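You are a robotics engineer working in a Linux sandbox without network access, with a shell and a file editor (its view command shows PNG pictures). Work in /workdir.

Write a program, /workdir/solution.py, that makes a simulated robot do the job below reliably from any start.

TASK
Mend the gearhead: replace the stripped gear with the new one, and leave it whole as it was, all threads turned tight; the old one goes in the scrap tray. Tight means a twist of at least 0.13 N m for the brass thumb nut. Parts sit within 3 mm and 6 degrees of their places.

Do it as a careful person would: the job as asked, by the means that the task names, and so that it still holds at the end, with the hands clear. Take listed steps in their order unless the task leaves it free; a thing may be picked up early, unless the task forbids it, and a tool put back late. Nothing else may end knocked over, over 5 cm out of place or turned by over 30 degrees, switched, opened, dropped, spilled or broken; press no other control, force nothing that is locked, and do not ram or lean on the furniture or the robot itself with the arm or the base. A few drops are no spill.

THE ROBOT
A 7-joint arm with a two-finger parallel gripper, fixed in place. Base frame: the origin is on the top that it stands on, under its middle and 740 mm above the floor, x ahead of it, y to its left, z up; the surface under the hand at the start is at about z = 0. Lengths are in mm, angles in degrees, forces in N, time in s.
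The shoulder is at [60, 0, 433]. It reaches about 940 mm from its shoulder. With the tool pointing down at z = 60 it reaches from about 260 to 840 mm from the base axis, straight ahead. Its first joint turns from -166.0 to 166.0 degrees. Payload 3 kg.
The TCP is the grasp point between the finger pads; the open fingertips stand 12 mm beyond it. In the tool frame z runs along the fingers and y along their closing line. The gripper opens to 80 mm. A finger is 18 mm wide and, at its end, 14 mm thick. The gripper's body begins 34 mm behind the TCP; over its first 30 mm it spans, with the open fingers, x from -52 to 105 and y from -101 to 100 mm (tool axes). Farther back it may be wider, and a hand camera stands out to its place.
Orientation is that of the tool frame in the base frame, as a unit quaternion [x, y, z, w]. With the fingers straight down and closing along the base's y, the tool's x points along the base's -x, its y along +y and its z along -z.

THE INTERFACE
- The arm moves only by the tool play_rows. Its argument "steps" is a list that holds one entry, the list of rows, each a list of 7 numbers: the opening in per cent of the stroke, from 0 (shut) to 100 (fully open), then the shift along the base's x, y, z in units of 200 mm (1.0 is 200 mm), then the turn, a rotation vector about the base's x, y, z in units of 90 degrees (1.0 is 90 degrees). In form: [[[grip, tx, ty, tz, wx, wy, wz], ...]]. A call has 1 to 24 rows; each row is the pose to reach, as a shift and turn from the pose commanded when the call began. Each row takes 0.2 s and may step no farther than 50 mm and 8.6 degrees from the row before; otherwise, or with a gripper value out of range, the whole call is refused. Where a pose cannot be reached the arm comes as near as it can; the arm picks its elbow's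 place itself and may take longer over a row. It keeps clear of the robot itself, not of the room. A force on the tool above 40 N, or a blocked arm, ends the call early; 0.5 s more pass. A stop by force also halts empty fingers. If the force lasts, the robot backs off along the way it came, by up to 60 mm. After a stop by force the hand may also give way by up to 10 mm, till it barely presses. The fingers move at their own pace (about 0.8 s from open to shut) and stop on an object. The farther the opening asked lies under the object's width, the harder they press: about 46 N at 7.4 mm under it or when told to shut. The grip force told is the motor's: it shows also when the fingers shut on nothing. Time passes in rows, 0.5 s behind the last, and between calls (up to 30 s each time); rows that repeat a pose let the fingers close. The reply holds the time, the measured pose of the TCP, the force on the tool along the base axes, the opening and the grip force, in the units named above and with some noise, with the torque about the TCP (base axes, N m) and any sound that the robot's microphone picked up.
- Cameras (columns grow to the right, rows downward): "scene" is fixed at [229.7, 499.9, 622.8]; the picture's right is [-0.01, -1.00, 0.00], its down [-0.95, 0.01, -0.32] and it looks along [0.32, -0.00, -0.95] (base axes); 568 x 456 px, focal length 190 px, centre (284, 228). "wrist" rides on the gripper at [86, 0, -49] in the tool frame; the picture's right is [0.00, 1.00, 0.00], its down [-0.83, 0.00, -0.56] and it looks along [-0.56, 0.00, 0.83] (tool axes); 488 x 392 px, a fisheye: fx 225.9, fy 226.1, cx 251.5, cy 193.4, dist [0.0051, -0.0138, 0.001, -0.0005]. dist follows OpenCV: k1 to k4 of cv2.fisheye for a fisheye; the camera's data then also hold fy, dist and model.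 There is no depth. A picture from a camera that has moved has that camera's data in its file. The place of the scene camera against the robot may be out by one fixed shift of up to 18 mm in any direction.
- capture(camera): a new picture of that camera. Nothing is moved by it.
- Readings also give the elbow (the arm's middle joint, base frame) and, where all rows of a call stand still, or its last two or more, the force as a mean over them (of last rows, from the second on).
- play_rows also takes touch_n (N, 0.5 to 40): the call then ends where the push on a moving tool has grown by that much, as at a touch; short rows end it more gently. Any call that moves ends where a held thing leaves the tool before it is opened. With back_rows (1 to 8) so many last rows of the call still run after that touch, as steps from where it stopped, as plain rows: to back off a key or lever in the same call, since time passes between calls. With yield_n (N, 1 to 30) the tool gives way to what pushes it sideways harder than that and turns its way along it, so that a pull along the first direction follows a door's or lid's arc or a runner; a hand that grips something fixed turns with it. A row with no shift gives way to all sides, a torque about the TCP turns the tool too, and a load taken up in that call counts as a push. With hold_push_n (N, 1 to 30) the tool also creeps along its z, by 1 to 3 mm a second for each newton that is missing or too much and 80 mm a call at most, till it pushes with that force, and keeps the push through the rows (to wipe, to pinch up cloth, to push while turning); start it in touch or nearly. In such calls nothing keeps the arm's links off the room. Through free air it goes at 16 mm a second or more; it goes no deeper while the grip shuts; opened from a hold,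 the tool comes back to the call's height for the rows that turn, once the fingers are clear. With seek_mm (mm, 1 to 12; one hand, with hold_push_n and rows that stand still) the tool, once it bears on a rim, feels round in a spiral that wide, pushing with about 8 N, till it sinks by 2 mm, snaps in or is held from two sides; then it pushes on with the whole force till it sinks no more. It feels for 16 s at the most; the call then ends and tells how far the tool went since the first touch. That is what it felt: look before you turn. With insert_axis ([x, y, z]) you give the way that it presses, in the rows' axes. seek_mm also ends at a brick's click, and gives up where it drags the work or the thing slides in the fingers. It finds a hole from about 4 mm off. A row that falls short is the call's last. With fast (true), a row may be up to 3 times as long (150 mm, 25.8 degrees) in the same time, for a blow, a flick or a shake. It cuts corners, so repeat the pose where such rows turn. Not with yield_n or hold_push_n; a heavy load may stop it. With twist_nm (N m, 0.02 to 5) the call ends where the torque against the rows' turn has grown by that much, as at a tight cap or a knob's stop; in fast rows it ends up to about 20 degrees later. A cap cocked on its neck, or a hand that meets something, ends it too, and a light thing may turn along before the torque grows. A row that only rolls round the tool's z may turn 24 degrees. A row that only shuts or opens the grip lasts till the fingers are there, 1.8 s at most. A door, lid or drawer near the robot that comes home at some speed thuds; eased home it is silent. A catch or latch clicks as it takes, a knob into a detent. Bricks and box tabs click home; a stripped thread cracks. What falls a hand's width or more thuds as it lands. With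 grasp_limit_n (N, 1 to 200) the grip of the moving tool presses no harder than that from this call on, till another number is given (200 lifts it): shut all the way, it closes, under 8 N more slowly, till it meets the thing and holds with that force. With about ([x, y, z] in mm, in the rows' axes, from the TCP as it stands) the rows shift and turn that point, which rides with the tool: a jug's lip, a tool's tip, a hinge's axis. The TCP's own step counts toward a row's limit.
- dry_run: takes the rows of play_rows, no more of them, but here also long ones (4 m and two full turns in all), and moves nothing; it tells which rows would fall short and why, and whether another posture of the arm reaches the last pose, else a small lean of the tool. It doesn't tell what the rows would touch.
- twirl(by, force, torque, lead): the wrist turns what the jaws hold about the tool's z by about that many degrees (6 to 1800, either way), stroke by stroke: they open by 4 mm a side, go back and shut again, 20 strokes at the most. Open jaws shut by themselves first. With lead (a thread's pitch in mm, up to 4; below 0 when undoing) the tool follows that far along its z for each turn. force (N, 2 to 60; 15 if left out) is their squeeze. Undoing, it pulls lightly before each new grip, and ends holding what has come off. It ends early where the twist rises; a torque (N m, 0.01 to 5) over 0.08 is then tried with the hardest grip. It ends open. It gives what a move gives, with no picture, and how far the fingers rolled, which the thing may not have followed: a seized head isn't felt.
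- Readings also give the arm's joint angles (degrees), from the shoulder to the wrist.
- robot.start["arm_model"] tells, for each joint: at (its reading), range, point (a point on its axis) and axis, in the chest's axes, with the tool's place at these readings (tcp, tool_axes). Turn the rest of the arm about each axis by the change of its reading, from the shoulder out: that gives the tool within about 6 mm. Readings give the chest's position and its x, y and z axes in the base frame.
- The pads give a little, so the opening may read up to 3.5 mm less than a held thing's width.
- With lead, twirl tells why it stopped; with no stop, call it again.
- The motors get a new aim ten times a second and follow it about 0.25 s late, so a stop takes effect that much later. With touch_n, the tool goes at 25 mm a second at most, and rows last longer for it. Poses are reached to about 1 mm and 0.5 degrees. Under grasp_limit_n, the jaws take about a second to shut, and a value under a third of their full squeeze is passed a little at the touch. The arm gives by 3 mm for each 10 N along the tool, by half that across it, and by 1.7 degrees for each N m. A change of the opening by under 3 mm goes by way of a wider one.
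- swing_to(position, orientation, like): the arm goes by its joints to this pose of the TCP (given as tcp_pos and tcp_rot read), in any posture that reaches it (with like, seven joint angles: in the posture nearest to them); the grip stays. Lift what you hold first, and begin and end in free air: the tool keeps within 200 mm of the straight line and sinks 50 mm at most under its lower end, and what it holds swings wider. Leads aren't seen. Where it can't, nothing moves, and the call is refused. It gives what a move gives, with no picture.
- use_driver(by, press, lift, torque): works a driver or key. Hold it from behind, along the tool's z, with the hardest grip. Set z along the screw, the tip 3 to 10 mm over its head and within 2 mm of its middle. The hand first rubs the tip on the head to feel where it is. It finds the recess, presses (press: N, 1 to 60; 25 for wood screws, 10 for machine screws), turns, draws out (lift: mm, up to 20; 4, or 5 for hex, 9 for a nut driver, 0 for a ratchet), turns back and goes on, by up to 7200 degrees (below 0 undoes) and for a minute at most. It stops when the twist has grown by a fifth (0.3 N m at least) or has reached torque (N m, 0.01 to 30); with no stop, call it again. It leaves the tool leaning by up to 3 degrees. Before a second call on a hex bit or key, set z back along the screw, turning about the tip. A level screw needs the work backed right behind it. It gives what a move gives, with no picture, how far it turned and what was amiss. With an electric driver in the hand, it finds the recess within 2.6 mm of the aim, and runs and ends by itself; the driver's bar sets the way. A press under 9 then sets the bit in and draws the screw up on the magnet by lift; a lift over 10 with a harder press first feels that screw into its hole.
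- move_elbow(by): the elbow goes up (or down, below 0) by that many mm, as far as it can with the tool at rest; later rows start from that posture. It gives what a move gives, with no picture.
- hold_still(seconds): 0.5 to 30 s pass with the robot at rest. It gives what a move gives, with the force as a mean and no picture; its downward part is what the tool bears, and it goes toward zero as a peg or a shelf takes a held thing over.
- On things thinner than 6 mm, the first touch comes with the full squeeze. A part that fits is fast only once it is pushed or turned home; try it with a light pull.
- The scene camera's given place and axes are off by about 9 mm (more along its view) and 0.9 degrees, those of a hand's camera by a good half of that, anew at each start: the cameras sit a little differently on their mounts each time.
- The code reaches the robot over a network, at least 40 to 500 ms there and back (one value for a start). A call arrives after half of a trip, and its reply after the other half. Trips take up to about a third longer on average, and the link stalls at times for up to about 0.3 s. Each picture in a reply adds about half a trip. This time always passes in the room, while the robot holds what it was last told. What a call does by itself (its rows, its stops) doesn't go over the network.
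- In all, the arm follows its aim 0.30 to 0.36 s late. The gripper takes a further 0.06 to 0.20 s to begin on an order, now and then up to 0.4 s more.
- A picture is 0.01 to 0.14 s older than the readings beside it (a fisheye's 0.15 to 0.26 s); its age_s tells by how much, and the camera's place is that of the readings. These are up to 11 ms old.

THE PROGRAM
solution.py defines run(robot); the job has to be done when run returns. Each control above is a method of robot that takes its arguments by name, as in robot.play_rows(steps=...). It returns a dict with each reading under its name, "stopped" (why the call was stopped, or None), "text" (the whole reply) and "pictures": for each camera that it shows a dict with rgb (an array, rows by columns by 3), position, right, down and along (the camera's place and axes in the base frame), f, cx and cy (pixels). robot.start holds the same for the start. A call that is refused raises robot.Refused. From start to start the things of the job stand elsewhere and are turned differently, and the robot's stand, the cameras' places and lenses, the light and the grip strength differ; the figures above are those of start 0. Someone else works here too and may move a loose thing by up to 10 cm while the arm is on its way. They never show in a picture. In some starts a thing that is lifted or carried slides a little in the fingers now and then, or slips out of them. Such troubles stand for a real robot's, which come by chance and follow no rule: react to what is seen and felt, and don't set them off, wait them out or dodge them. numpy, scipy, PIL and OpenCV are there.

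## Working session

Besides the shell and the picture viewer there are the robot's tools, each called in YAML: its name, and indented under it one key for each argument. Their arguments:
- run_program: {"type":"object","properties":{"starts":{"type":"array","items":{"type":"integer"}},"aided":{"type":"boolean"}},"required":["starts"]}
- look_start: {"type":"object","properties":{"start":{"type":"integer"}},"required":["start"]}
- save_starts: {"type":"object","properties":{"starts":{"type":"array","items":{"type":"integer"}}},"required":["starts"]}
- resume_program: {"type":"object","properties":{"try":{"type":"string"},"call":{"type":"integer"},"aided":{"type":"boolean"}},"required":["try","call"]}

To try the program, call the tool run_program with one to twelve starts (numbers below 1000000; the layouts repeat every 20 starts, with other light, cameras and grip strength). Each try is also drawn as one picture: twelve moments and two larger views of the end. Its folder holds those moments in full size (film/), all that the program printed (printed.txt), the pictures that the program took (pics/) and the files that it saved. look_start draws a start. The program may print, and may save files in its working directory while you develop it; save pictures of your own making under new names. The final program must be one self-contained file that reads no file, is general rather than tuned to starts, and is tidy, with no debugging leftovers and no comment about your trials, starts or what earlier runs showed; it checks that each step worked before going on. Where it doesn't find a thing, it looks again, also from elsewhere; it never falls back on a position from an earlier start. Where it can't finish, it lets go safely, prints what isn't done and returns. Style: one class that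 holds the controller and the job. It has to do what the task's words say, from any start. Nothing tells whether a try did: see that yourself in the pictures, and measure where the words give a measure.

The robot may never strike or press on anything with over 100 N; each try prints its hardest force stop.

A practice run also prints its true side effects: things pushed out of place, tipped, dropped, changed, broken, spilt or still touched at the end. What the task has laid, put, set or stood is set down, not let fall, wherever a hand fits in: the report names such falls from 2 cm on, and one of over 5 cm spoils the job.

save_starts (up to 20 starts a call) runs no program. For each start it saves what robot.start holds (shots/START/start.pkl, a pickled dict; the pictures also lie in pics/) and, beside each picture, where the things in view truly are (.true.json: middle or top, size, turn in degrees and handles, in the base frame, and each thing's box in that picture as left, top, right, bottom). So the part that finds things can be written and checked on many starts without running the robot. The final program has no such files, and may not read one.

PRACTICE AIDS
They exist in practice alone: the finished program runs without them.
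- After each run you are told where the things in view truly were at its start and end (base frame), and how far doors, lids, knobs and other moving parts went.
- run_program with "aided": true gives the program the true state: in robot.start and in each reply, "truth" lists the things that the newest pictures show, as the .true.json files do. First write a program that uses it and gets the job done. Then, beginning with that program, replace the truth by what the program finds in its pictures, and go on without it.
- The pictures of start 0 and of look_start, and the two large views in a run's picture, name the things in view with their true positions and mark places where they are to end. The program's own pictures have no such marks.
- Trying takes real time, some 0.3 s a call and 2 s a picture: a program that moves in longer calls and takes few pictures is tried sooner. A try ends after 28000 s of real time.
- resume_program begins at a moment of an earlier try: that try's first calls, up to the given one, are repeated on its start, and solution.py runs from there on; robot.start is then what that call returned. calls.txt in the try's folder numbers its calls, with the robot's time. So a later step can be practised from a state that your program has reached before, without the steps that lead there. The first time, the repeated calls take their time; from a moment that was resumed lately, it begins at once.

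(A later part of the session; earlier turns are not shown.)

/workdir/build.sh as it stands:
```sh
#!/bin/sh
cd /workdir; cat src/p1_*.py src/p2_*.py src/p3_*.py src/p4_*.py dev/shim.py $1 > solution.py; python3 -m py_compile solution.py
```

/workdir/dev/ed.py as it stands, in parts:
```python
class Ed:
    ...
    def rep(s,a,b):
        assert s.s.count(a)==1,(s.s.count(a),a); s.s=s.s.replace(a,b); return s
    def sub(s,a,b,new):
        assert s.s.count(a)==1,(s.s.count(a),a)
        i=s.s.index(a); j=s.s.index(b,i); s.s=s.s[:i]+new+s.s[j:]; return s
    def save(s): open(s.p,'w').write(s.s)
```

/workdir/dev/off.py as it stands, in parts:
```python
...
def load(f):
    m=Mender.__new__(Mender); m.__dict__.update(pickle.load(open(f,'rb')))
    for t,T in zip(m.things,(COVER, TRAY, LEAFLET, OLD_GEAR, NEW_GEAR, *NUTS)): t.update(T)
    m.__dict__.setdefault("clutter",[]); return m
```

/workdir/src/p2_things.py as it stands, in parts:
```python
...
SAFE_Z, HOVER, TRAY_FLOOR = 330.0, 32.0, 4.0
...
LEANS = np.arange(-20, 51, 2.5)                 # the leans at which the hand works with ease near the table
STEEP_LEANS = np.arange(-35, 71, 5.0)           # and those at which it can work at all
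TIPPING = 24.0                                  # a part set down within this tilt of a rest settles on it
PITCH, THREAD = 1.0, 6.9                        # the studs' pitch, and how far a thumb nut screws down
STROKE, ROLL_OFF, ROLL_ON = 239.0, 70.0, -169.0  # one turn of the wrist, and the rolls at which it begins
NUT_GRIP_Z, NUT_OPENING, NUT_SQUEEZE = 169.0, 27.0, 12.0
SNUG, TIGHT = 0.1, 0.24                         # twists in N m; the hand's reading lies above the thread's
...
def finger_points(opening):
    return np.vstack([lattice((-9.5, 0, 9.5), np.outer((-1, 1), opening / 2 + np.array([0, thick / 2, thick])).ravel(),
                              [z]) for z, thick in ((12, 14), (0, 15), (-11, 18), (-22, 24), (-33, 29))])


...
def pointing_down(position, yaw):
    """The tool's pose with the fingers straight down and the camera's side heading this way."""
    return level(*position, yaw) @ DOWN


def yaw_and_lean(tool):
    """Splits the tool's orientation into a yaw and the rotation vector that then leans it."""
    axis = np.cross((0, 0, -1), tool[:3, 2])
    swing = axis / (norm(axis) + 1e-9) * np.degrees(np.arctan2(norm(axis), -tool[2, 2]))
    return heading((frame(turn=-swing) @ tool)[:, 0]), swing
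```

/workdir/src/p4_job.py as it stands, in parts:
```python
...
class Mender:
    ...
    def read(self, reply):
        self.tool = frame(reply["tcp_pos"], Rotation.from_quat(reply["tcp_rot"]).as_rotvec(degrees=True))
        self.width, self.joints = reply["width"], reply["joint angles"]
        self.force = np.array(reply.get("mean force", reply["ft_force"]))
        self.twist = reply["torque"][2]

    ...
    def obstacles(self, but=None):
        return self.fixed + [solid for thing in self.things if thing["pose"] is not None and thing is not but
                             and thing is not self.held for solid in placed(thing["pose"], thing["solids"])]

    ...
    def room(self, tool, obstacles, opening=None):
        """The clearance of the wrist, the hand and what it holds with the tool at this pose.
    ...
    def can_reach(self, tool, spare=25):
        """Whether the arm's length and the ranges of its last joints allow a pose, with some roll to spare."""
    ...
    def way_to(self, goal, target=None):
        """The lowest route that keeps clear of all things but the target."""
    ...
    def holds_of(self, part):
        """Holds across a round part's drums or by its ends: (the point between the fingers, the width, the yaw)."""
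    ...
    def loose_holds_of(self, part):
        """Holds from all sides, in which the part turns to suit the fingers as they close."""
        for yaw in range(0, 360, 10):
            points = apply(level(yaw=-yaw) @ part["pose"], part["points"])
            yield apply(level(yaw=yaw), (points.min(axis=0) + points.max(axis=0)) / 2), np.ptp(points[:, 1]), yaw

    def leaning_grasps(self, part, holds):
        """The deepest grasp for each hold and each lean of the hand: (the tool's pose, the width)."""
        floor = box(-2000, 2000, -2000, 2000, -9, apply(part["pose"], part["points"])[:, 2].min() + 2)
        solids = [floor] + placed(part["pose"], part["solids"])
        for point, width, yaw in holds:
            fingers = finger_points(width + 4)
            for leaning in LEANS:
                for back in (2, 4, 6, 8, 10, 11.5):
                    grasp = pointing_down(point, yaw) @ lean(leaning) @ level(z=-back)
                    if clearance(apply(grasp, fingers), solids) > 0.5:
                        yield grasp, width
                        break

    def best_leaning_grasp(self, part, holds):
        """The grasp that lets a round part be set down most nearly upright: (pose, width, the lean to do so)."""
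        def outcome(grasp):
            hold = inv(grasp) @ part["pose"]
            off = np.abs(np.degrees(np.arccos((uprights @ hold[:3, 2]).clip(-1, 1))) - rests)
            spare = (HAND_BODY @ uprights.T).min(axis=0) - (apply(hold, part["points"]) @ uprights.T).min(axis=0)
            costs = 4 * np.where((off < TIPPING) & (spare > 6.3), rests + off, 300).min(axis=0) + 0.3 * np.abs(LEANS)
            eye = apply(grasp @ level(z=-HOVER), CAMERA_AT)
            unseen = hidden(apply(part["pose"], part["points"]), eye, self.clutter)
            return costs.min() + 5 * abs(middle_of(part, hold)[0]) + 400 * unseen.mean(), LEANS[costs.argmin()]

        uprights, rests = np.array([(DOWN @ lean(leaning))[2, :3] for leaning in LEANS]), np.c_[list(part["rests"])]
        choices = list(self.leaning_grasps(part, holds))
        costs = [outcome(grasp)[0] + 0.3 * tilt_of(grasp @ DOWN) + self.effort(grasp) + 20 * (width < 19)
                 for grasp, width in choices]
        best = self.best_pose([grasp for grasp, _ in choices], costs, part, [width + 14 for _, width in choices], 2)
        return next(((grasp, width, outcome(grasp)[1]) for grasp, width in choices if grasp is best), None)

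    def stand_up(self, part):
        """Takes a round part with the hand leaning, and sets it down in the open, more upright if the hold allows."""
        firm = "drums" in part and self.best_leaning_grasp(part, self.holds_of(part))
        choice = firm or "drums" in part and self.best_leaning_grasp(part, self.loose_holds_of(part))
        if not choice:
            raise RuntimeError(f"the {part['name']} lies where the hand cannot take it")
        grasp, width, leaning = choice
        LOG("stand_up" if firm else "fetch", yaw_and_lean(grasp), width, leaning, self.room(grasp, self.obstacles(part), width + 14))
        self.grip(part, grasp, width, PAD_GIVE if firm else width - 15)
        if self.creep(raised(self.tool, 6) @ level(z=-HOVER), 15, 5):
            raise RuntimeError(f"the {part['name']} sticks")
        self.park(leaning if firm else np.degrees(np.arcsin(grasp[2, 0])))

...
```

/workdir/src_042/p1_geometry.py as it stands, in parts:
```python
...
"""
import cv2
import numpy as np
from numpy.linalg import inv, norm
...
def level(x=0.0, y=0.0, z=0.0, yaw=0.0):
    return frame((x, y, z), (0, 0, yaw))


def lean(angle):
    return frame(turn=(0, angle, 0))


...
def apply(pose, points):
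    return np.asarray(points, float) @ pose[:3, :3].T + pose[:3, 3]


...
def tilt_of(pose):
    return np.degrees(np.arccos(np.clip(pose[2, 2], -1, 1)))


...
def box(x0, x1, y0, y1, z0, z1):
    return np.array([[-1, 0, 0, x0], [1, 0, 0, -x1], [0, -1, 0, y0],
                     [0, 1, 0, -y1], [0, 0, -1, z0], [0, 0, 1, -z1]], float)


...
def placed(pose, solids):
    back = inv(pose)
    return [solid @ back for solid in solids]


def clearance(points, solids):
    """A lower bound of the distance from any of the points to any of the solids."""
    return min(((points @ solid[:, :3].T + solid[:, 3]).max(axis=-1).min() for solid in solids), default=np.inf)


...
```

```bash
cd /workdir && sed -n 730,1030p src/p4_job.py; cat dev/mkres.py; cat dev/off.py; cat dev/shim.py
```

```text
        """Sets the held part down on a free spot of the table."""
        part, tried = self.held, []
        for spot in self.free_spots(part):
            if any(norm(spot - other) < 40 for other in tried) or len(tried) > 40:
                continue
            tried.append(spot)
            poses = [pose for pose in self.poses_over(spot, 0, leaning)
                     if part is self.cover or self.handy(pose @ self.hold)]
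            goal = self.best_pose(poses, [self.effort(pose) for pose in poses], least=15 + abs(leaning) / 10)
            if goal is not None:
                self.travel(self.within_reach(raised(goal, 70)))
                if self.looks_free(spot, part["size"] + 10):
                    return self.set_down(goal, 0)
                self.taken.append((spot, 0))
        raise RuntimeError(f"there is no room for the {part['name']}")

    def looks_free(self, spot, size):
        view = self.look()
        view["blockers"] += placed(self.tool @ self.hold, [solid - (0, 0, 0, 7) for solid in self.held["solids"]])
        disc = np.vstack([ring(radius, 0, 24) for radius in np.arange(5, size, 6)])
        plain, shown = layer([view], "plain", spot + disc)
        LOG("park", spot, (plain[shown > 0] < 0.3).sum(), shown.sum())
        return (plain[shown > 0] < 0.3).sum() < 0.05 * max(shown.sum(), 20)

    def set_down(self, goal, floor):
        """Lowers the held part over a goal till it touches the floor there, and lets go."""
        gap = apply(goal @ self.hold, self.held["points"])[:, 2].min() - floor
        self.move(raised(goal, 14 - gap), 30)
        self.creep(raised(self.tool, -20), 2.5, 2)
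        LOG("set_down", apply(self.tool @ self.hold, self.held["points"])[:, 2].min() - floor)
        self.let_go()

    def put_back(self, seat, twists, within=1.5):
        """Lowers the held part onto its pin, shaft or stud, and works it down to within so much of its seat.

        twists: the turns about the tool's z that let it past what it meets on its way down.
        """
        def gap():
            return (self.tool @ self.hold)[2, 3] - seat[2, 3]

        part = self.held
        mouth = part["home"][2, 3] + part["mouth"] - seat[2, 3]
        self.travel(raised(seat, SHAFT_TOP_Z + 25 - seat[2, 3]) @ inv(self.hold))
        self.check_hold()
        if part is self.cover:
            self.come_down(raised(seat, SHAFT_TOP_Z + 5 - RIM_Z) @ inv(self.hold))
        self.come_down(raised(seat, mouth + 5) @ inv(self.hold))
        free = self.force
        for turn in 2 * twists:
            self.creep(raised(self.tool, -gap() - 3), 3, 2)
            LOG("seat", gap(), self.force - free)
            if gap() < within:
                return
            if gap() > mouth - 3.5:
                self.play([self.tool] * 3, hold_push_n=6, seek_mm=4)
                LOG("seek", gap(), self.tool[:3, 3] - (seat @ inv(self.hold))[:3, 3])
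                continue
            self.play([self.tool] * 3)
            ease = 0.15 * (self.force - free) * (1, 1, 0)
            self.play(steps_between(self.tool, shifted(self.tool, ease) @ level(yaw=turn), turn=2.5), hold_push_n=4)
            LOG("twist", turn, gap(), ease)
        if gap() > min(6, mouth - 3.5):
            raise RuntimeError(f"the {part['name']} does not go home")

    def check_home(self, part):
        part["sure"] = False
        self.locate(part)
        if not self.seated(part):
            raise RuntimeError(f"the {part['name']} is not home")

    # ------------------------------------------------------------ thumb nuts

    def over_stud(self, nut, z, roll):
        return self.at_roll(np.r_[nut["pose"][:2, 3], z], roll)

    def stroke(self, way, **options):
        """Grips, turns a nut by one stroke along its thread (1: off, -1: on), lets go and turns back."""
        def row(opening, share):
            return [opening / 0.8, 0, 0, way * share * STROKE / 360 * PITCH / 200, 0, 0, way * share * STROKE / 90]

        shares = np.arange(1, 11) / 10
        rise = row(0, 1)[3]
        back = [[*row(NUT_OPENING, 1 - share)[:3], rise, *row(0, 1 - share)[4:]] for share in (0, *shares)]
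        self.opening = NUT_OPENING
        return self.call([row(NUT_SQUEEZE, share) for share in (0, *shares)] + back, **options)

    def roll_to(self, goal):
        """Turns the open hand about its own axis."""
        turn = self.roll_of(self.tool) - self.roll_of(goal)
        count = int(abs(turn) / 23) + 1
        self.call([[self.opening / 0.8, 0, 0, 0, 0, 0, turn * index / count / 90] for index in range(1, count + 1)])
        self.settle(goal)

    def reach_for(self, nut, roll):
        """Brings the open fingers down round a nut on its stud."""
        self.travel(self.over_stud(nut, NUT_GRIP_Z + HOVER, roll), NUT_OPENING + 4, nut)
        self.sighting(nut, self.look())
        self.opening = NUT_OPENING
        self.settle(self.over_stud(nut, self.tool[2, 3], roll))
        self.close_in(self.over_stud(nut, nut["pose"][2, 3] + NUT_GRIP_Z - NUT_SEAT_Z, roll), nut)

    def unscrew(self, nut):
        """Turns a nut off its stud, and ends holding it."""
        self.reach_for(nut, ROLL_OFF)
        for _ in range(18):
            self.settle(self.over_stud(nut, nut["pose"][2, 3] + NUT_GRIP_Z - NUT_SEAT_Z, ROLL_OFF), 1.5)
            if stopped := self.stroke(1):
                raise RuntimeError(stopped)
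            nut["pose"] = raised(nut["pose"], STROKE / 360 * PITCH)
            if nut["pose"][2, 3] > NUT_SEAT_Z + THREAD:
                nut["pose"][2, 3] = NUT_SEAT_Z + THREAD
                self.settle(self.over_stud(nut, nut["pose"][2, 3] + nut["handle"][2, 3], ROLL_OFF))
                self.take(nut, nut["width"])
                if not self.creep(raised(self.tool, 12), 10, 2):
                    return self.move(raised(self.tool, 20))
                self.held = None
                self.set_fingers(NUT_OPENING)
        raise RuntimeError("the thumb nut does not come off")

    def screw_on(self, nut, height):
        """Turns a nut down from this height above its seat till it is tight."""
        for count in range(18):
            z = NUT_GRIP_Z + max(height - 2.5 - count * STROKE / 360 * PITCH, 0.8)
            self.settle(self.over_stud(nut, z, ROLL_ON), 1.5)
            if self.stroke(-1, twist_nm=SNUG):
                LOG("snug", count, self.twist, self.roll_of(self.tool))
                if self.tighten(nut):
                    return
                self.roll_to(self.over_stud(nut, z, ROLL_ON))
        raise RuntimeError("the thumb nut does not get tight")

    def tighten(self, nut):
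        """Turns on in small steps with the hardest grip, feeling the twist at each. Tells whether it got tight."""
        self.set_fingers(NUT_OPENING)
        if self.roll_of(self.tool) > ROLL_OFF - 120:
            self.roll_to(self.over_stud(nut, NUT_GRIP_Z, ROLL_OFF - 120))
        self.settle(level(*nut["pose"][:2, 3], NUT_GRIP_Z) @ frame(turn=turn_of(self.tool)))
        self.set_fingers(0, grasp_limit_n=nut["squeeze"])
        twists = [0.0]
        while np.mean(twists[-2:]) < TIGHT and len(twists) <= 20 and (len(twists) <= 6 or np.mean(twists[-3:]) > 0.05):
            self.move(self.tool @ level(yaw=6))
            twists.append(self.twist)
        self.set_fingers(NUT_OPENING)
        twist = max(np.mean(twists[-2:]), np.mean(twists[-8:]))
        tight = twist >= TIGHT or np.mean(twists[-8:]) > 0.8 * TIGHT
        LOG("tighten", tight, twists[1:])
        if tight:
            print(f"A thumb nut is tight at {twist:.2f} N m.")
        return tight

    # ------------------------------------------------------------ the steps

    def take_off(self, part):
        """Takes a part off the gearhead and sets it down on the table."""
        self.locate(part)
        if self.on_gearhead(part):
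            self.pick_up(part)
            self.park()

    def in_tray(self, part):
        self.locate(part)
        middle = middle_of(part, part["pose"])
        return self.floor_at(middle) == TRAY_FLOOR and middle[2] < 35

    def scrap(self, gear):
        """Sets the gear down in the tray. One that has fallen in is set down anew, if the hand can get at it."""
        if self.in_tray(gear) and not self.best_leaning_grasp(gear, self.holds_of(gear)):
            return
        self.pick_up(gear)
        self.lay_in_tray()
        self.find_tray()
        if not self.in_tray(gear):
            raise RuntimeError("the stripped gear does not lie in the tray")

    def lay_in_tray(self):
        for _ in range(4):
            self.find_tray()
            tray, poses, costs = self.tray["pose"], [], []
            for spot in lattice((0, -22, 22), (0, -14, 14), [0]):
                for leaning in (0, -10, 10):
                    poses += self.poses_over(apply(tray, spot), TRAY_FLOOR, leaning)
                    costs += [self.effort(pose) + 3 * norm(spot) + 12 * abs(leaning) for pose in poses[len(costs):]]
            goal = self.best_pose(poses, costs, least=8)
            if goal is None:
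                raise RuntimeError("the hand cannot get into the tray")
            self.travel(self.within_reach(raised(goal, 90)))
            seen = self.matches(self.look(), self.tray, below(tray), 140, 1)
            if any(norm((pose - tray)[:2, 3]) < 15 for pose in seen):
                return self.set_down(goal, TRAY_FLOOR)
        raise RuntimeError("the scrap tray does not stay put")

    def find_tray(self):
        for point in self.leads_to(self.tray):
            if view := self.look_at(point, 210):
                for pose in self.matches(view, self.tray, point, 140, 1):
                    LOG("tray", pose[:2, 3])
                    self.tray["pose"] = pose
                    return
        raise RuntimeError("the scrap tray is not to be seen")

    def align_hold(self):
        """A round part has no yaw of its own, so it is given the tool's."""
        turn = level(yaw=-heading((inv(DOWN) @ self.hold)[:, 0]))
        self.hold, self.hold_seen = self.hold @ turn, self.hold_seen @ turn

    def fit_gear(self, gear):
        self.pick_up(gear)
        self.align_hold()
        self.put_back(self.home(gear), (8, 8, -16, -16, 24, 16, -30, -20, 30, 20), 4.0)
        self.let_go()
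        self.check_home(gear)

    def fit_cover(self, cover):
        self.pick_up(cover)
        self.put_back(self.home(cover), (1.5, -3, 4.5, -6, 3, 0, 1.5, -3, 1.5))
        self.let_go()
        self.check_home(cover)
        self.head = raised(cover["pose"], -RIM_Z)

    def fit_nut(self, nut):
        """Stands a nut on its stud and screws it down. One that is found down on the cover is just tightened."""
        self.locate(nut)
        if self.seated(nut):
            self.reach_for(nut, ROLL_ON)
            self.screw_on(nut, 0)
        else:
            self.pick_up(nut)
            self.align_hold()
            seat = self.at_roll(raised(self.home(nut), THREAD)[:3, 3], ROLL_ON) @ DOWN
            self.put_back(seat, (20, -20))
            nut["pose"], self.held = seat, None
            self.set_fingers(NUT_OPENING)
            self.screw_on(nut, THREAD)
        self.move(raised(self.tool, HOVER), 20)
        self.check_home(nut)

    def run(self):
        first, second = self.nuts
        steps = [("find the gearhead", lambda _: self.find_gearhead(), self.cover),
                 ("take off the first thumb nut", self.take_off, first),
                 ("take off the second thumb nut", self.take_off, second),
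                 ("take off the cover", self.take_off, self.cover),
                 ("put the stripped gear in the scrap tray", self.scrap, self.old_gear),
                 ("fit the new gear", self.fit_gear, self.new_gear),
                 ("put the cover back", self.fit_cover, self.cover),
                 ("tighten the first thumb nut", self.fit_nut, first),
                 ("tighten the second thumb nut", self.fit_nut, second)]
        while steps and self.attempt(*steps[0]):
            steps.pop(0)
        self.retire()
        print("Not done: " + "; ".join(step[0] for step in steps) if steps else "The gearhead is mended.")

    def attempt(self, name, step, part):
        """Does a step; after a failure it takes the hand clear, looks for the part anew and tries again.

        Tries in which the part slipped out of the fingers count for less than other failures.
        """
        self.slips = 0
        for count in range(20):
            if count - self.slips >= 8:
                break
            try:
                if count:
                    self.recover()
                LOG("STEP", name)
                step(part)
                return True
            except self.troubles as trouble:
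                print(f"Trying to {name}: {trouble}.")
                LOG("TROUBLE", trouble)
                part["sure"] = False
                self.failed += [] if self.chosen is None else [self.chosen]
                self.chosen = None
        return False

    def recover(self):
        """Takes the hand clear, and sets down what it holds."""
        if not self.held and self.width < 24:
            self.set_fingers(30)
        self.creep(raised(self.tool, 45 if self.tool[2, 3] < 260 else 1), 20, 5)
        if self.held:
            self.park()

    def retire(self):
        """Ends with the hand empty and high above the work."""
        try:
            if self.held:
                self.recover()
        except self.troubles as trouble:
            print(f"Trying to find a place for what the hand holds: {trouble}.")
        try:
            if self.held:
                self.creep(raised(self.tool, -self.tool[2, 3]), 3)
                self.let_go()
            self.follow(self.climb_from(self.tool, SAFE_Z))
        except self.troubles as trouble:
            print(f"Trying to take the hand clear: {trouble}.")


def run(robot):
    Mender(robot).run()
# usage: mkres.py RUNDIR STATE_CALL FIRST_STEP_INDEX [n_steps] -> builds solution.py that resumes there
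import sys,pickle,base64,zlib,subprocess
d,c,k=sys.argv[1],sys.argv[2],int(sys.argv[3]); n=int(sys.argv[4]) if len(sys.argv)>4 else 9
st=pickle.load(open(f'{d}/state_{c}.pkl','rb'))
keep={x:st[x] for x in ('mount','tint','head','fixed','table','taken','arm')}
keep['poses']=[(t['pose'],t['sure']) for t in st['things']]
b=base64.b64encode(zlib.compress(pickle.dumps(keep))).decode()
open('/tmp/res.py','w').write(f'''

import base64,zlib
_ST=pickle.loads(zlib.decompress(base64.b64decode({b!r})))
_run0=run
def run(robot):
    robot.start.setdefault('arm_model',_ST['arm']); _run0(robot)
def HOOK(m):
    for k in ('mount','tint','head','fixed','table','taken'): setattr(m,k,_ST[k])
    for t,(p,s) in zip(m.things,_ST['poses']): t.update(pose=p,sure=s)
    a=m.attempt; i=[-1]
    def attempt(*s):
        i[0]+=1
        return True if i[0]<{k} else a(*s) if i[0]<{k+n} else False
    m.attempt=attempt; m.run()
''')
subprocess.run(['./build.sh','/tmp/res.py'])
import glob,pickle,sys
src=''.join(open(f).read() for f in sorted(glob.glob('/workdir/src/p[1-4]_*.py')))
exec(compile(src,'src','exec'))
np.set_printoptions(precision=2,suppress=True,linewidth=200)
DBG=[]
def LOG(*a): print(*a)
def load(f):
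    m=Mender.__new__(Mender); m.__dict__.update(pickle.load(open(f,'rb')))
    for t,T in zip(m.things,(COVER, TRAY, LEAFLET, OLD_GEAR, NEW_GEAR, *NUTS)): t.update(T)
    m.__dict__.setdefault("clutter",[]); return m


# ---- development shim
import pickle, time, traceback
_LOG=open('log.txt','w'); _S={'t':0,'n':0,'pic':0}; _P=[]
np.set_printoptions(precision=2,suppress=True,linewidth=250)
_KEY={'thumb nut':'thumb','cover':'gearhead cover','new gear':'new gear','stripped gear':'stripped gear'}
DROPS=None
def LOG(*a):
    if a[0]=='STEP':
        pickle.dump({k:v for k,v in _S['m'].__dict__.items() if k not in('robot','attempt','troubles','first_pictures')},open('state_%d.pkl'%_S['n'],'wb'))
    if a[0]=='locate' and _S.get('truth'):
        c=[t for t in _S['truth'] if 'centre' in t and _KEY[a[1]] in t['name']]
        if c: t=min(c,key=lambda t:norm(np.array(t['centre'])-a[3])); a=(*a,'TRUE',t['centre'],t['tilt'],t['yaw'])
    print('[%d %.0fs p%d]'%(_S['n'],_S['t'],_S['pic']-1),*['%.3f'%x if isinstance(x,(float,np.floating)) else x for x in a],file=_LOG,flush=True)
class _Spy:
    def __init__(s,r): s._r=r; s.start=r.start; s.Refused=r.Refused; s.calls=open('trace.txt','w')
    def __getattr__(s,n):
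        def f(**k):
            m=_S.get('m'); drop=False
            if DROPS and n=='play_rows' and m.held:
                if _S.get('carry') is not m.hold_seen and _S.get('fresh',True): _S['left']=DROPS(m.held['name']); _S['fresh']=False
                rows=k['steps'][0]
                if 'hold_push_n' not in k and 'grasp_limit_n' not in k and np.abs(np.array(rows)[:,1:]).max()>0.01:
                    if _S['left']<len(rows):
                        j=_S['left']; k=dict(steps=[rows[:j]+[[min(100,(m.width+12)/.8),*r[1:]] for r in (rows+rows[-1:]*3)[j:j+3]]]); drop=True
                    _S['left']-=len(rows)
            elif m and not m.held: _S['fresh']=True
            o=getattr(s._r,n)(**k); _S['n']+=1
            if drop:
                LOG('DROP',m.held['name'],apply(inv(m.head),o['tcp_pos']).round()); _S['fresh']=True
                o=s._r.play_rows(steps=[[[0,0,0,0,0,0,0]]*3]); _S['n']+=1
            if o.get('truth'): _S['truth']=o['truth']
            if o.get('time_s'): _S['t']=o['time_s']
            if n=='capture':
                m=_S['m']; _S['pic']+=1
                _P.append(dict(pic=o['pictures'][k['camera']],tool=m.tool,width=m.width,mount=m.mount.copy(),tint=m.tint,head=m.head,hold=m.hold,held=m.held and m.held['name'],truth=o.get('truth')))
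                tr=[(t['name'][:11],t['centre'],t['tilt']) for t in o.get('truth') or [] if 'centre' in t and norm(np.array(t['centre'])-m.tool[:3,3])<190 and any(w in t['name'] for w in('gear','nut'))]
                print(_S['n'],'pic',_S['pic']-1,tr,file=s.calls,flush=True)
            elif 'tcp_pos' in o:
                T=frame(o['tcp_pos'],Rotation.from_quat(o['tcp_rot']).as_rotvec(degrees=True)); y,w=yaw_and_lean(T)
                print(_S['n'],n[:5],len(k['steps'][0]) if 'steps' in k else '',{a:b for a,b in k.items() if a!='steps'} or '','t',o['time_s'],o['tcp_pos'],'yaw %.1f'%y,w[:2].round(1),'F',o.get('mean force',o['ft_force']),'Tz',o['torque'][2],'w',o['width'],o['gripper_force'],'j',[round(x) for x in o['joint angles']],(o['stopped'] or '')[:90],''.join(l for l in o['text'].split('\n') if l.startswith(('sound','heard'))),file=s.calls,flush=True)
                m=_S.get('m')
                if m and m.held and o.get('truth'):
                    key=_KEY[m.held['name']]
                    c=[(apply(inv(T),t['centre']),t['tilt']) for t in o['truth'] if 'centre' in t and key in t['name']]
                    if c:
                        c=min(c,key=lambda e:norm(e[0])); last=_S.get('inhand')
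                        if not last or last[2] is not m.held or norm(last[0]-c[0])>1.6 or abs(last[1]-c[1])>1.5:
                            _S['inhand']=(*c,m.held); LOG('  TRUE in hand',m.held['name'],c[0].round(1),c[1])
                elif m and not m.held: _S['inhand']=None
                extra=set(o)-_S.setdefault('keys',set())
                if extra: _S['keys']|=extra; print('   newkeys',{a:str(o[a])[:200] for a in extra if _S['n']>1 and a not in('truth','pictures')},file=s.calls,flush=True)
            return o
        return f
def run(robot):
    m=_S['m']=Mender(_Spy(robot)); t0=time.time()
    try: (globals().get('HOOK') or Mender.run)(m)
    except Exception: traceback.print_exc()
    finally: pickle.dump(_P,open('log.pkl','wb')); print('sim %.0f s, real %.0f s, cpu %.0f'%(_S['t'],time.time()-t0,time.process_time()))
```

```bash
cd /workdir && sed -i "s/keep={x:st\[x\] for x in ('mount','tint','head','fixed','table','taken','arm')}/keep={x:st.get(x,[]) for x in ('mount','tint','head','fixed','table','taken','arm','clutter')}/; s/for k in ('mount','tint','head','fixed','table','taken'): setattr/for k in ('mount','tint','head','fixed','table','taken','clutter'): setattr/" dev/mkres.py && ls runs/042_start273/ | head -50 && tail -40 runs/042_start273/log.txt | cut -c1-220
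cat > dev/t40.py <<'E'
exec(open('dev/off.py').read())
import time
m=load('runs/042_start273/state_315.pkl')
nut=m.nuts[1]
print(nut['pose'], tilt_of(nut['pose']), apply(inv(m.head),nut['pose'][:3,3]), len(m.failed))
obs=m.obstacles(nut)
for name,holds in (('firm',m.holds_of(nut)),('loose',list(m.loose_holds_of(nut)))):
    res=[]
    for point,width,yaw in holds:
        for l in np.arange(-35,71,5.):
            for aside in (0,-6,6):
                for back in (3,7,11):
                    g=pointing_down(point,yaw)@lean(l)@level(x=aside,z=-back)
                    floor = box(-2000, 2000, -2000, 2000, -9, apply(nut["pose"], nut["points"])[:, 2].min() + 2)
                    if clearance(apply(g,finger_points(width+4)),[floor]+placed(nut['pose'],nut['solids']))<=0.5: continue
                    r=m.room(g,obs,width+14)
                    if r>0: res.append((round(r,1),m.can_reach(g,0),m.can_reach(g),yaw,l,aside,back,round(width,1),point[2].round(1)))
    print(name,len(res))
    for r in sorted(res,reverse=True)[:12]: print(r)
E
time python3 dev/t40.py
```

```text
calls.txt
film
film.png
log.pkl
log.txt
pics
printed.txt
solution.py
state_0.pkl
state_119.pkl
state_14.pkl
state_169.pkl
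state_197.pkl
state_250.pkl
state_265.pkl
state_287.pkl
state_305.pkl
state_315.pkl
state_320.pkl
state_325.pkl
state_330.pkl
state_335.pkl
state_340.pkl
state_44.pkl
state_72.pkl
state_91.pkl
trace.txt
[281 619s p59] locate thumb nut 0.768 [588.1  154.44  24.  ] 180.000
[281 619s p59] stand_up (np.float64(19.999999999999996), array([-0.86,  2.35,  0.  ])) 19.600 -2.500 6.009
[286 634s p60] sighting thumb nut 0.517 [569.85 146.44  24.  ] [-18.25  -8.     0.  ]
[286 634s p60] TROUBLE the thumb nut is not where it was
[287 636s p60] STEP tighten the second thumb nut
[292 644s p62]   results [(0.6, 0), (0.54, 8)]
[292 644s p62] locate thumb nut 0.595 [588.62 152.96   0.  ] 0.000
[295 650s p63] sighting thumb nut 0.472 [589.62 154.46   0.  ] [1.  1.5 0. ]
[303 664s p64] TROUBLE the thumb nut has left the fingers
[305 668s p64] STEP tighten the second thumb nut
[309 672s p66]   at home 0.153 [-1.45  4.23  0.5 ]
[309 672s p66]   results [(0.14, 90), (0.19, 0), (0.08, 62)]
[309 672s p66] locate thumb nut 0.193 [439.29  19.7  141.  ] 0.000
[314 684s p67]   results [(0.65, 180), (0.68, 172)]
[314 684s p67] locate thumb nut 0.681 [398.72  51.46  25.33] 172.000
[314 684s p67] TROUBLE the thumb nut lies where the hand cannot take it
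[315 692s p67] STEP tighten the second thumb nut
[319 696s p69]   results [(0.71, 180)]
[319 696s p69] locate thumb nut 0.709 [401.72  49.96  24.  ] 180.000
[319 696s p69] TROUBLE the thumb nut lies where the hand cannot take it
[320 704s p69] STEP tighten the second thumb nut
[324 708s p71]   results [(0.69, 0), (0.61, 2)]
[324 708s p71] locate thumb nut 0.686 [399.49  51.66   0.  ] 0.000
[324 708s p71] TROUBLE the thumb nut lies where the hand cannot take it
[325 715s p71] STEP tighten the second thumb nut
[329 718s p73]   results [(0.69, 180), (0.67, 180)]
[329 718s p73] locate thumb nut 0.691 [401.74  50.14  24.  ] 180.000
[329 718s p73] TROUBLE the thumb nut lies where the hand cannot take it
[330 727s p73] STEP tighten the second thumb nut
[334 731s p75]   results [(0.7, 180), (0.68, 178)]
[334 731s p75] locate thumb nut 0.699 [401.78  50.12  24.  ] 180.000
[334 731s p75] TROUBLE the thumb nut lies where the hand cannot take it
[335 740s p75] STEP tighten the second thumb nut
[339 743s p77]   results [(0.69, 180), (0.67, 178)]
[339 743s p77] locate thumb nut 0.693 [401.81  50.1   24.  ] 180.000
[339 743s p77] TROUBLE the thumb nut lies where the hand cannot take it
[340 752s p77] STEP tighten the second thumb nut
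[344 755s p79]   results [(0.68, 180), (0.66, 178)]
[344 755s p79] locate thumb nut 0.681 [401.6   50.05  24.  ] 180.000
[344 755s p79] TROUBLE the thumb nut lies where the hand cannot take it
[[  0.94  -0.3    0.13 398.72]
 [ -0.3   -0.95  -0.04  51.46]
 [  0.14   0.    -0.99  25.33]
 [  0.     0.     0.     1.  ]] 172.0 [ 61.88 -74.47  25.33] 1
firm 15
(np.float64(9.3), np.False_, np.False_, 130, np.float64(-30.0), 6, 11, 15.0, np.float64(20.4))
(np.float64(8.0), np.False_, np.False_, 140, np.float64(-30.0), 6, 11, 15.0, np.float64(20.4))
(np.float64(7.8), np.True_, np.True_, 120, np.float64(-30.0), 6, 11, 15.0, np.float64(20.4))
(np.float64(6.9), np.True_, np.True_, 290, np.float64(60.0), 6, 11, 15.0, np.float64(20.4))
(np.float64(4.6), np.False_, np.False_, 130, np.float64(-30.0), 0, 11, 15.0, np.float64(20.4))
(np.float64(4.4), np.False_, np.False_, 150, np.float64(-30.0), 6, 11, 15.0, np.float64(20.4))
(np.float64(4.1), np.False_, np.False_, 130, np.float64(-25.0), 6, 11, 15.0, np.float64(20.4))
(np.float64(3.3), np.False_, np.False_, 140, np.float64(-30.0), 0, 11, 15.0, np.float64(20.4))
(np.float64(2.8), np.True_, np.True_, 300, np.float64(55.0), 6, 11, 15.0, np.float64(20.4))
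(np.float64(2.8), np.True_, np.True_, 120, np.float64(-30.0), 0, 11, 15.0, np.float64(20.4))
(np.float64(2.8), np.False_, np.False_, 140, np.float64(-25.0), 6, 11, 15.0, np.float64(20.4))
(np.float64(2.3), np.True_, np.True_, 120, np.float64(-25.0), 6, 11, 15.0, np.float64(20.4))
loose 4
(np.float64(3.2), np.False_, np.False_, 130, np.float64(-25.0), 6, 11, np.float64(20.3), np.float64(13.3))
(np.float64(1.3), np.True_, np.True_, 300, np.float64(55.0), 6, 11, np.float64(20.8), np.float64(13.3))
(np.float64(1.2), np.False_, np.False_, 140, np.float64(-25.0), 6, 11, np.float64(20.3), np.float64(13.3))
(np.float64(0.8), np.True_, np.True_, 120, np.float64(-25.0), 6, 11, np.float64(20.8), np.float64(13.3))
real	0m17.527s
user	0m17.384s
sys	0m0.054s
```

```bash
cd /workdir && grep -h "TROUBLE" runs/03[89]_*/log.txt runs/04[0-2]_*/log.txt | sed 's/.*TROUBLE //' | cut -c1-70 | sort | uniq -c | sort -rn; for d in runs/03[89]_* runs/04[0-2]_*; do if grep -q "cover has left" $d/log.txt; then echo $d; grep -A8 "cover has left" $d/log.txt | grep "locate cover" | head -2 | cut -c1-120; fi; done
```

```text
     19 the thumb nut has left the fingers
      8 the thumb nut is not where it was
      8 the cover has left the fingers
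      7 the thumb nut lies where the hand cannot take it
      6 the cover is not where it was
      5 there is no clear way for the hand
      5 the new gear has left the fingers
      4 the new gear is not to be seen
      4 the fingers met something on their way to the thumb nut
      4 the fingers did not close on the cover
      3 the new gear lies where the hand cannot take it
      3 the new gear is not where it was
      2 there is no room for the new gear
      1 the thumb nut is not home
      1 the thumb nut does not go home
      1 the stripped gear has left the fingers
      1 the cover lies where the hand cannot take it
runs/040_start236
[82 233s p15] locate cover 0.909 [470.1  319.57 106.  ] 0.000
runs/040_start241
[83 253s p15] locate cover 0.932 [270.76 431.26 106.  ] 0.000
runs/041_start246
[231 506s p61] locate cover 0.921 [140.59 448.56   0.11] 0.267
runs/041_start250
[178 404s p40] locate cover 0.388 [264.96 434.05  93.92] 0.440
[180 408s p41] locate cover 0.381 [268.5  434.52 102.25] 6.645
runs/041_start255
[87 252s p15] locate cover 0.212 [213.82 320.11 -12.18] 32.619
[89 255s p16] locate cover 0.836 [265.83 399.76 133.85] 47.781
runs/042_start258
[155 365s p35] locate cover 0.230 [ 594.86 -349.84   21.51] 13.878
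[157 368s p36] locate cover 0.400 [ 484.6  -322.33   92.78] 2.993
runs/042_start279
[88 244s p16] locate cover 0.953 [120.31 462.35   0.06] 0.278
```

```bash
cd /workdir && cat > /tmp/e.py <<'E'
import sys; sys.path.insert(0,'dev')
from ed import Ed
e=Ed('p4_job.py')
e.sub('    def leaning_grasps(self, part, holds):','    def best_leaning_grasp(self','''    def leaning_grasps(self, part, holds, leans, asides, backs):
        """The deepest grasp for each hold, each lean of the hand and each shift aside: (the tool's pose, the width)."""
        floor = box(-2000, 2000, -2000, 2000, -9, apply(part["pose"], part["points"])[:, 2].min() + 2)
        solids = [floor] + placed(part["pose"], part["solids"])
        for point, width, yaw in holds:
            fingers = finger_points(width + 4)
            for leaning, aside in product(leans, asides):
                for back in backs:
                    grasp = pointing_down(point, yaw) @ lean(leaning) @ level(x=aside, z=-back)
                    if clearance(apply(grasp, fingers), solids) > 0.5:
                        yield grasp, width
                        break

''')
e.save()
E
cat dev/ed.py
```

```text
class Ed:
    def __init__(s,p): s.p='/workdir/src/'+p; s.s=open(s.p).read()
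    def rep(s,a,b):
        assert s.s.count(a)==1,(s.s.count(a),a); s.s=s.s.replace(a,b); return s
    def sub(s,a,b,new):
        assert s.s.count(a)==1,(s.s.count(a),a)
        i=s.s.index(a); j=s.s.index(b,i); s.s=s.s[:i]+new+s.s[j:]; return s
    def save(s): open(s.p,'w').write(s.s)
```

```bash
cd /workdir && cat > /tmp/e.py <<'E'
import sys; sys.path.insert(0,'dev')
from ed import Ed
Ed('p1_geometry.py').rep('import cv2\n','from itertools import product\n\nimport cv2\n').save()
Ed('p2_things.py').rep('''STEEP_LEANS = np.arange(-35, 71, 5.0)           # and those at which it can work at all
''','''STEEP_LEANS = np.arange(-35, 71, 5.0)           # and those at which it can work at all
DEPTHS = (2, 4, 6, 8, 10, 11.5)                 # how far beyond the TCP a part may be held
GRASPS = ((LEANS, [0], DEPTHS), (STEEP_LEANS, [0], DEPTHS),  # leans, shifts aside and depths, the surest kind first
          (STEEP_LEANS, (0, -6, 6), DEPTHS[-2:]))
''').save()
e=Ed('p4_job.py')
e.sub('    def leaning_grasps(self, part, holds):','    def best_leaning_grasp(self','''    def leaning_grasps(self, part, holds, leans, asides, depths):
        """The deepest grasp for each hold, lean and shift aside: (the tool's pose, the width)."""
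        floor = box(-2000, 2000, -2000, 2000, -9, apply(part["pose"], part["points"])[:, 2].min() + 2)
        solids = [floor] + placed(part["pose"], part["solids"])
        for (point, width, yaw), leaning, aside in product(holds, leans, asides):
            fingers = finger_points(width + 4)
            for depth in depths:
                grasp = pointing_down(point, yaw) @ lean(leaning) @ level(x=aside, z=-depth)
                if clearance(apply(grasp, fingers), solids) > 0.5:
                    yield grasp, width
                    break

''')
e.rep('def best_leaning_grasp(self, part, holds):','def best_leaning_grasp(self, part, holds, kind=GRASPS[0]):')
e.rep('choices = list(self.leaning_grasps(part, holds))','choices = list(self.leaning_grasps(part, holds, *kind))')
e.sub('''        firm = "drums" in part and self.best_leaning_grasp''','''        grasp, width, leaning = choice''','''        for kind, firm in product(GRASPS, (True, False)) if "drums" in part else ():
            if choice := self.best_leaning_grasp(part, (self.holds_of if firm else self.loose_holds_of)(part), kind):
                break
        else:
            raise RuntimeError(f"the {part['name']} lies where the hand cannot take it")
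''')
e.save()
E
python3 /tmp/e.py && cat > dev/t40.py <<'E'
exec(open('dev/off.py').read())
import time
for c in (315,320,325,330):
  m=load(f'runs/042_start273/state_{c}.pkl')
  nut=m.nuts[1]
  for kind, firm in product(GRASPS, (True, False)):
    t=time.time()
    ch=m.best_leaning_grasp(nut, (m.holds_of if firm else m.loose_holds_of)(nut), kind)
    print(c,firm,round(time.time()-t,1),ch and (yaw_and_lean(ch[0]),ch[1:],m.room(ch[0],m.obstacles(nut),ch[1]+14)))
    if ch:
        m.opening=ch[1]+14
        try: print(len(m.way_to(ch[0]@level(z=-HOVER),nut)[0]))
        except RuntimeError as e: print(e)
        break
E
python3 dev/t40.py
```

```text
315 True 3.9 None
315 False 2.0 None
315 True 1.4 ((np.float64(119.99999999999999), array([-25.98, -15.  ,  -0.  ])), (15.0, np.float64(47.5)), np.float64(2.298348707857599))
9
320 True 3.7 None
320 False 2.0 None
320 True 1.4 ((np.float64(-69.99999999999997), array([-51.68, -18.81,  -0.  ])), (15.0, np.float64(-20.0)), np.float64(2.0443822092573782))
26
325 True 1.9 None
325 False 2.1 None
325 True 1.4 None
325 False 1.5 None
325 True 4.3 ((np.float64(119.99999999999999), array([-25.98, -15.  ,  -0.  ])), (19.6, np.float64(-20.0)), np.float64(2.516446654469462))
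9
330 True 3.7 None
330 False 2.0 None
330 True 1.4 ((np.float64(-69.99999999999997), array([-51.68, -18.81,  -0.  ])), (15.0, np.float64(-20.0)), np.float64(2.161454310064812))
26
```

```bash
cd /workdir && python3 dev/mkres.py runs/042_start273 320 8 && grep -n "^32[01] \|^319 " runs/042_start273/trace.txt | cut -c1-200; sed -n 318,323p runs/042_start273/calls.txt | cut -c1-150
```

```text
330:319 pic 69 []
331:320 play_ 10 {'touch_n': 20} t 704.2 [331.0, 101.0, 136.4] yaw 148.9 [-1.2  5.6] F [-0.1, 0.8, -0.3] Tz -0.01 w 30.3 0.0 j [11, 9, 8, 170, -4, 7, 53]  
332:321 play_ 4  t 705.9 [385.4, 71.3, 167.4] yaw 148.2 [-0.5  4.9] F [0.1, -0.49, -0.17] Tz 0.02 w 30.3 0.1 j [4, 5, 8, 164, 0, 16, 44]  
318 696.1 s play_rows
319 696.2 s capture
320 704.2 s play_rows
321 705.9 s play_rows
322 705.9 s capture
323 707.9 s play_rows
```

resume_program:
  try: "042_start273"
  call: 320

```text
start 273: the program ran to its end; ended at 982 s after 139 calls; force stops 1, the hardest at 40 N; side effects: none; picture: runs/043_start273/film.png
truly, at the start (base frame, mm): steel output gear middle [478.0, 26.0, 134.0], turned -135.0 degrees; new gear middle [267.0, -51.0, 17.0], turned 20.0 degrees; gearhead cover middle [495.0, 43.0, 130.0], turned -135.0 degrees; brass thumb nut middle [554.0, 63.0, 153.0], turned -135.0 degrees; brass thumb nut middle [436.0, 22.0, 153.0], turned -135.0 degrees; scrap tray top [700.0, 191.0, 4.0], turned -135.0 degrees; gearhead case middle [495.0, 43.0, 83.0], turned -135.0 degrees; mounting block middle [467.0, 269.0, 10.0], turned -122.0 degrees; scrap tray middle [700.0, 191.0, 20.0], turned -135.0 degrees
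truly, at the end (base frame, mm): steel output gear middle [478.0, 26.0, 134.0], turned -135.0 degrees; gearhead cover middle [495.0, 42.0, 130.0], turned -135.0 degrees; brass thumb nut middle [553.0, 63.0, 153.0], turned 81.0 degrees; brass thumb nut middle [436.0, 22.0, 153.0], turned 152.0 degrees; stripped gear middle [701.0, 189.0, 21.0], turned -75.0 degrees; scrap tray top [700.0, 191.0, 4.0], turned -135.0 degrees; gearhead case middle [495.0, 42.0, 83.0], turned -135.0 degrees; leaflet middle [574.0, -200.0, 133.0], turned -124.0 degrees; dirty worm wheel middle [198.0, -113.0, 14.0], turned -122.0 degrees; mounting block middle [467.0, 269.0, 10.0], turned -122.0 degrees
Trying to tighten the second thumb nut: the fingers did not close on the thumb nut.
Trying to tighten the second thumb nut: the fingers did not close on the thumb nut.
Trying to tighten the second thumb nut: the thumb nut has left the fingers.
A thumb nut is tight at 0.24 N m.
The gearhead is mended.
sim 982 s, real 492 s, cpu 34
```

```bash
cd /workdir && cut -c1-200 runs/043_start273/log.txt; grep -n -i "force\|40 N" runs/043_start273/trace.txt | grep -v newkeys | cut -c1-260 | head
```

```text
[0 0s p-1] STEP tighten the second thumb nut
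[4 708s p1]   results [(0.69, 0), (0.62, 2)]
[4 708s p1] locate thumb nut 0.692 [399.49  51.66   0.  ] 0.000
[4 708s p1] stand_up (np.float64(119.99999999999999), array([-25.98, -15.  ,  -0.  ])) 19.600 -20.000 2.516
[6 722s p2] sighting thumb nut 0.616 [399.49  52.91   0.  ] [0.   1.25 0.  ]
[11 729s p2] TROUBLE the fingers did not close on the thumb nut
[12 732s p2] STEP tighten the second thumb nut
[12 732s p2] untwist skipped -32.700 0.000 15.634
[16 736s p4]   results [(0.71, 180)]
[16 736s p4] locate thumb nut 0.706 [400.64  49.24  24.  ] 180.000
[16 736s p4] stand_up (np.float64(-69.99999999999997), array([-51.68, -18.81,  -0.  ])) 15.000 -20.000 2.288
[20 753s p5] sighting thumb nut 0.708 [400.14  49.74  24.  ] [-0.5  0.5  0. ]
[26 762s p5] TROUBLE the fingers did not close on the thumb nut
[27 764s p5] STEP tighten the second thumb nut
[31 774s p7]   results [(0.68, 180), (0.68, 176)]
[31 774s p7] locate thumb nut 0.680 [395.46  49.96  25.46] 176.000
[31 774s p7] stand_up (np.float64(119.99999999999999), array([-25.98, -15.  ,  -0.  ])) 15.000 47.500 2.975
[33 786s p8] sighting thumb nut 0.759 [394.08  53.21  25.46] [-1.38  3.25  0.  ]
[42 801s p10] park [570.   327.01   0.  ] 0 0
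[44 805s p10] set_down 3.246
[46 808s p10] untwist skipped -30.500 0.000 14.507
[50 813s p12]   results [(0.72, 90)]
[50 813s p12] locate thumb nut 0.724 [571.49 339.24   9.8 ] 90.000
[50 813s p12] stand_up (np.float64(-87.50000000000001), array([19.98,  0.87,  0.  ])) 19.600 50.000 10.938
[52 816s p13] sighting thumb nut 0.838 [571.24 338.74   9.8 ] [-0.25 -0.5   0.  ]
[60 828s p15] park [570.   327.01   0.  ] 0 0
[62 832s p15] set_down 0.983
[64 835s p15] untwist skipped -37.000 0.000 19.384
[68 839s p17]   results [(0.82, 0)]
[68 839s p17] locate thumb nut 0.824 [569.76 331.01   0.  ] 0.000
[70 842s p18] sighting thumb nut 0.882 [569.76 331.01   0.  ] [0. 0. 0.]
[77 852s p19] TROUBLE the thumb nut has left the fingers
[79 857s p19] STEP tighten the second thumb nut
[83 861s p21]   results [(0.87, 0)]
[83 861s p21] locate thumb nut 0.872 [571.6  331.17   0.  ] 0.000
[85 864s p22] sighting thumb nut 0.886 [571.6  330.55   0.  ] [ 0.   -0.62  0.  ]
[95 880s p24] slide thumb nut [-0.13  0.   -0.49] [ 0.   -2.25 -0.  ]
[99 886s p24] seat 3.700 [1.2 0.3 0.7]
[100 890s p24] seek -1.001 [ 0.69 -0.19 -1.  ]
[101 891s p24] seat -1.001 [ 1.  -0.2  1.9]
[118 954s p24] snug 9 0.030 -37.440
[131 970s p24] tighten True [0.12, 0.13, 0.23, 0.19, 0.18, -0.02, 0.25, 0.23]
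[138 979s p26]   at home 0.613 [ 0.36 -0.35  0.12]
[138 979s p26]   results [(0.63, 0), (0.65, 0), (0.57, 6)]
[138 979s p26] locate thumb nut 0.653 [435.79  21.82 141.  ] 0.000
11:10 play_ 3 {'grasp_limit_n': 200} t 727.5 [396.6, 57.5, 27.2] yaw 119.8 [-26.1 -15.2] F [-0.82, 0.82, 2.48] Tz 0.03 w 13.6 44.4 j [68, 54, -26, 153, 29, -16, 83] stopped in row 1: the force on the tool passed its limit at 40 N (the readings are from af 
47:44 play_ 11 {'touch_n': 2.5} t 804.7 [569.9, 338.3, 22.7] yaw -90.0 [-47.6   0.1] F [0.2, 0.3, 1.4] Tz -0.01 w 13.7 44.1 j [64, 77, -31, 68, -1, 75, -44] stopped in row 7: the force on the tool changed by as much as was asked; the commanded pos 
66:62 play_ 11 {'touch_n': 2.5} t 831.6 [570.0, 331.1, 24.0] yaw -74.9 [-48.3 -12.9] F [0.2, -0.2, 0.0] Tz 0.02 w 19.0 44.0 j [73, 76, -37, 81, -2, 62, -52] stopped in row 9: the force on the tool changed by as much as was asked; the commanded pos 
105:99 play_ 6 {'touch_n': 3} t 885.6 [437.4, 22.1, 172.9] yaw -7.7 [0.6 0.4] F [0.6, -0.2, 0.1] Tz -0.03 w 18.5 43.8 j [28, 8, -22, 159, 15, 14, -180] stopped in row 5: the force on the tool changed by as much as was asked; the commanded pos 
109:101 play_ 1 {'touch_n': 3} t 891.2 [436.8, 21.5, 168.2] yaw -7.8 [0.1 0.2] F [0.4, -0.7, 1.3] Tz 0.02 w 18.6 43.6 j [28, 9, -21, 159, 16, 13, -180] stopped in row 1: the force on the tool changed by as much as was asked; the commanded pos 
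```

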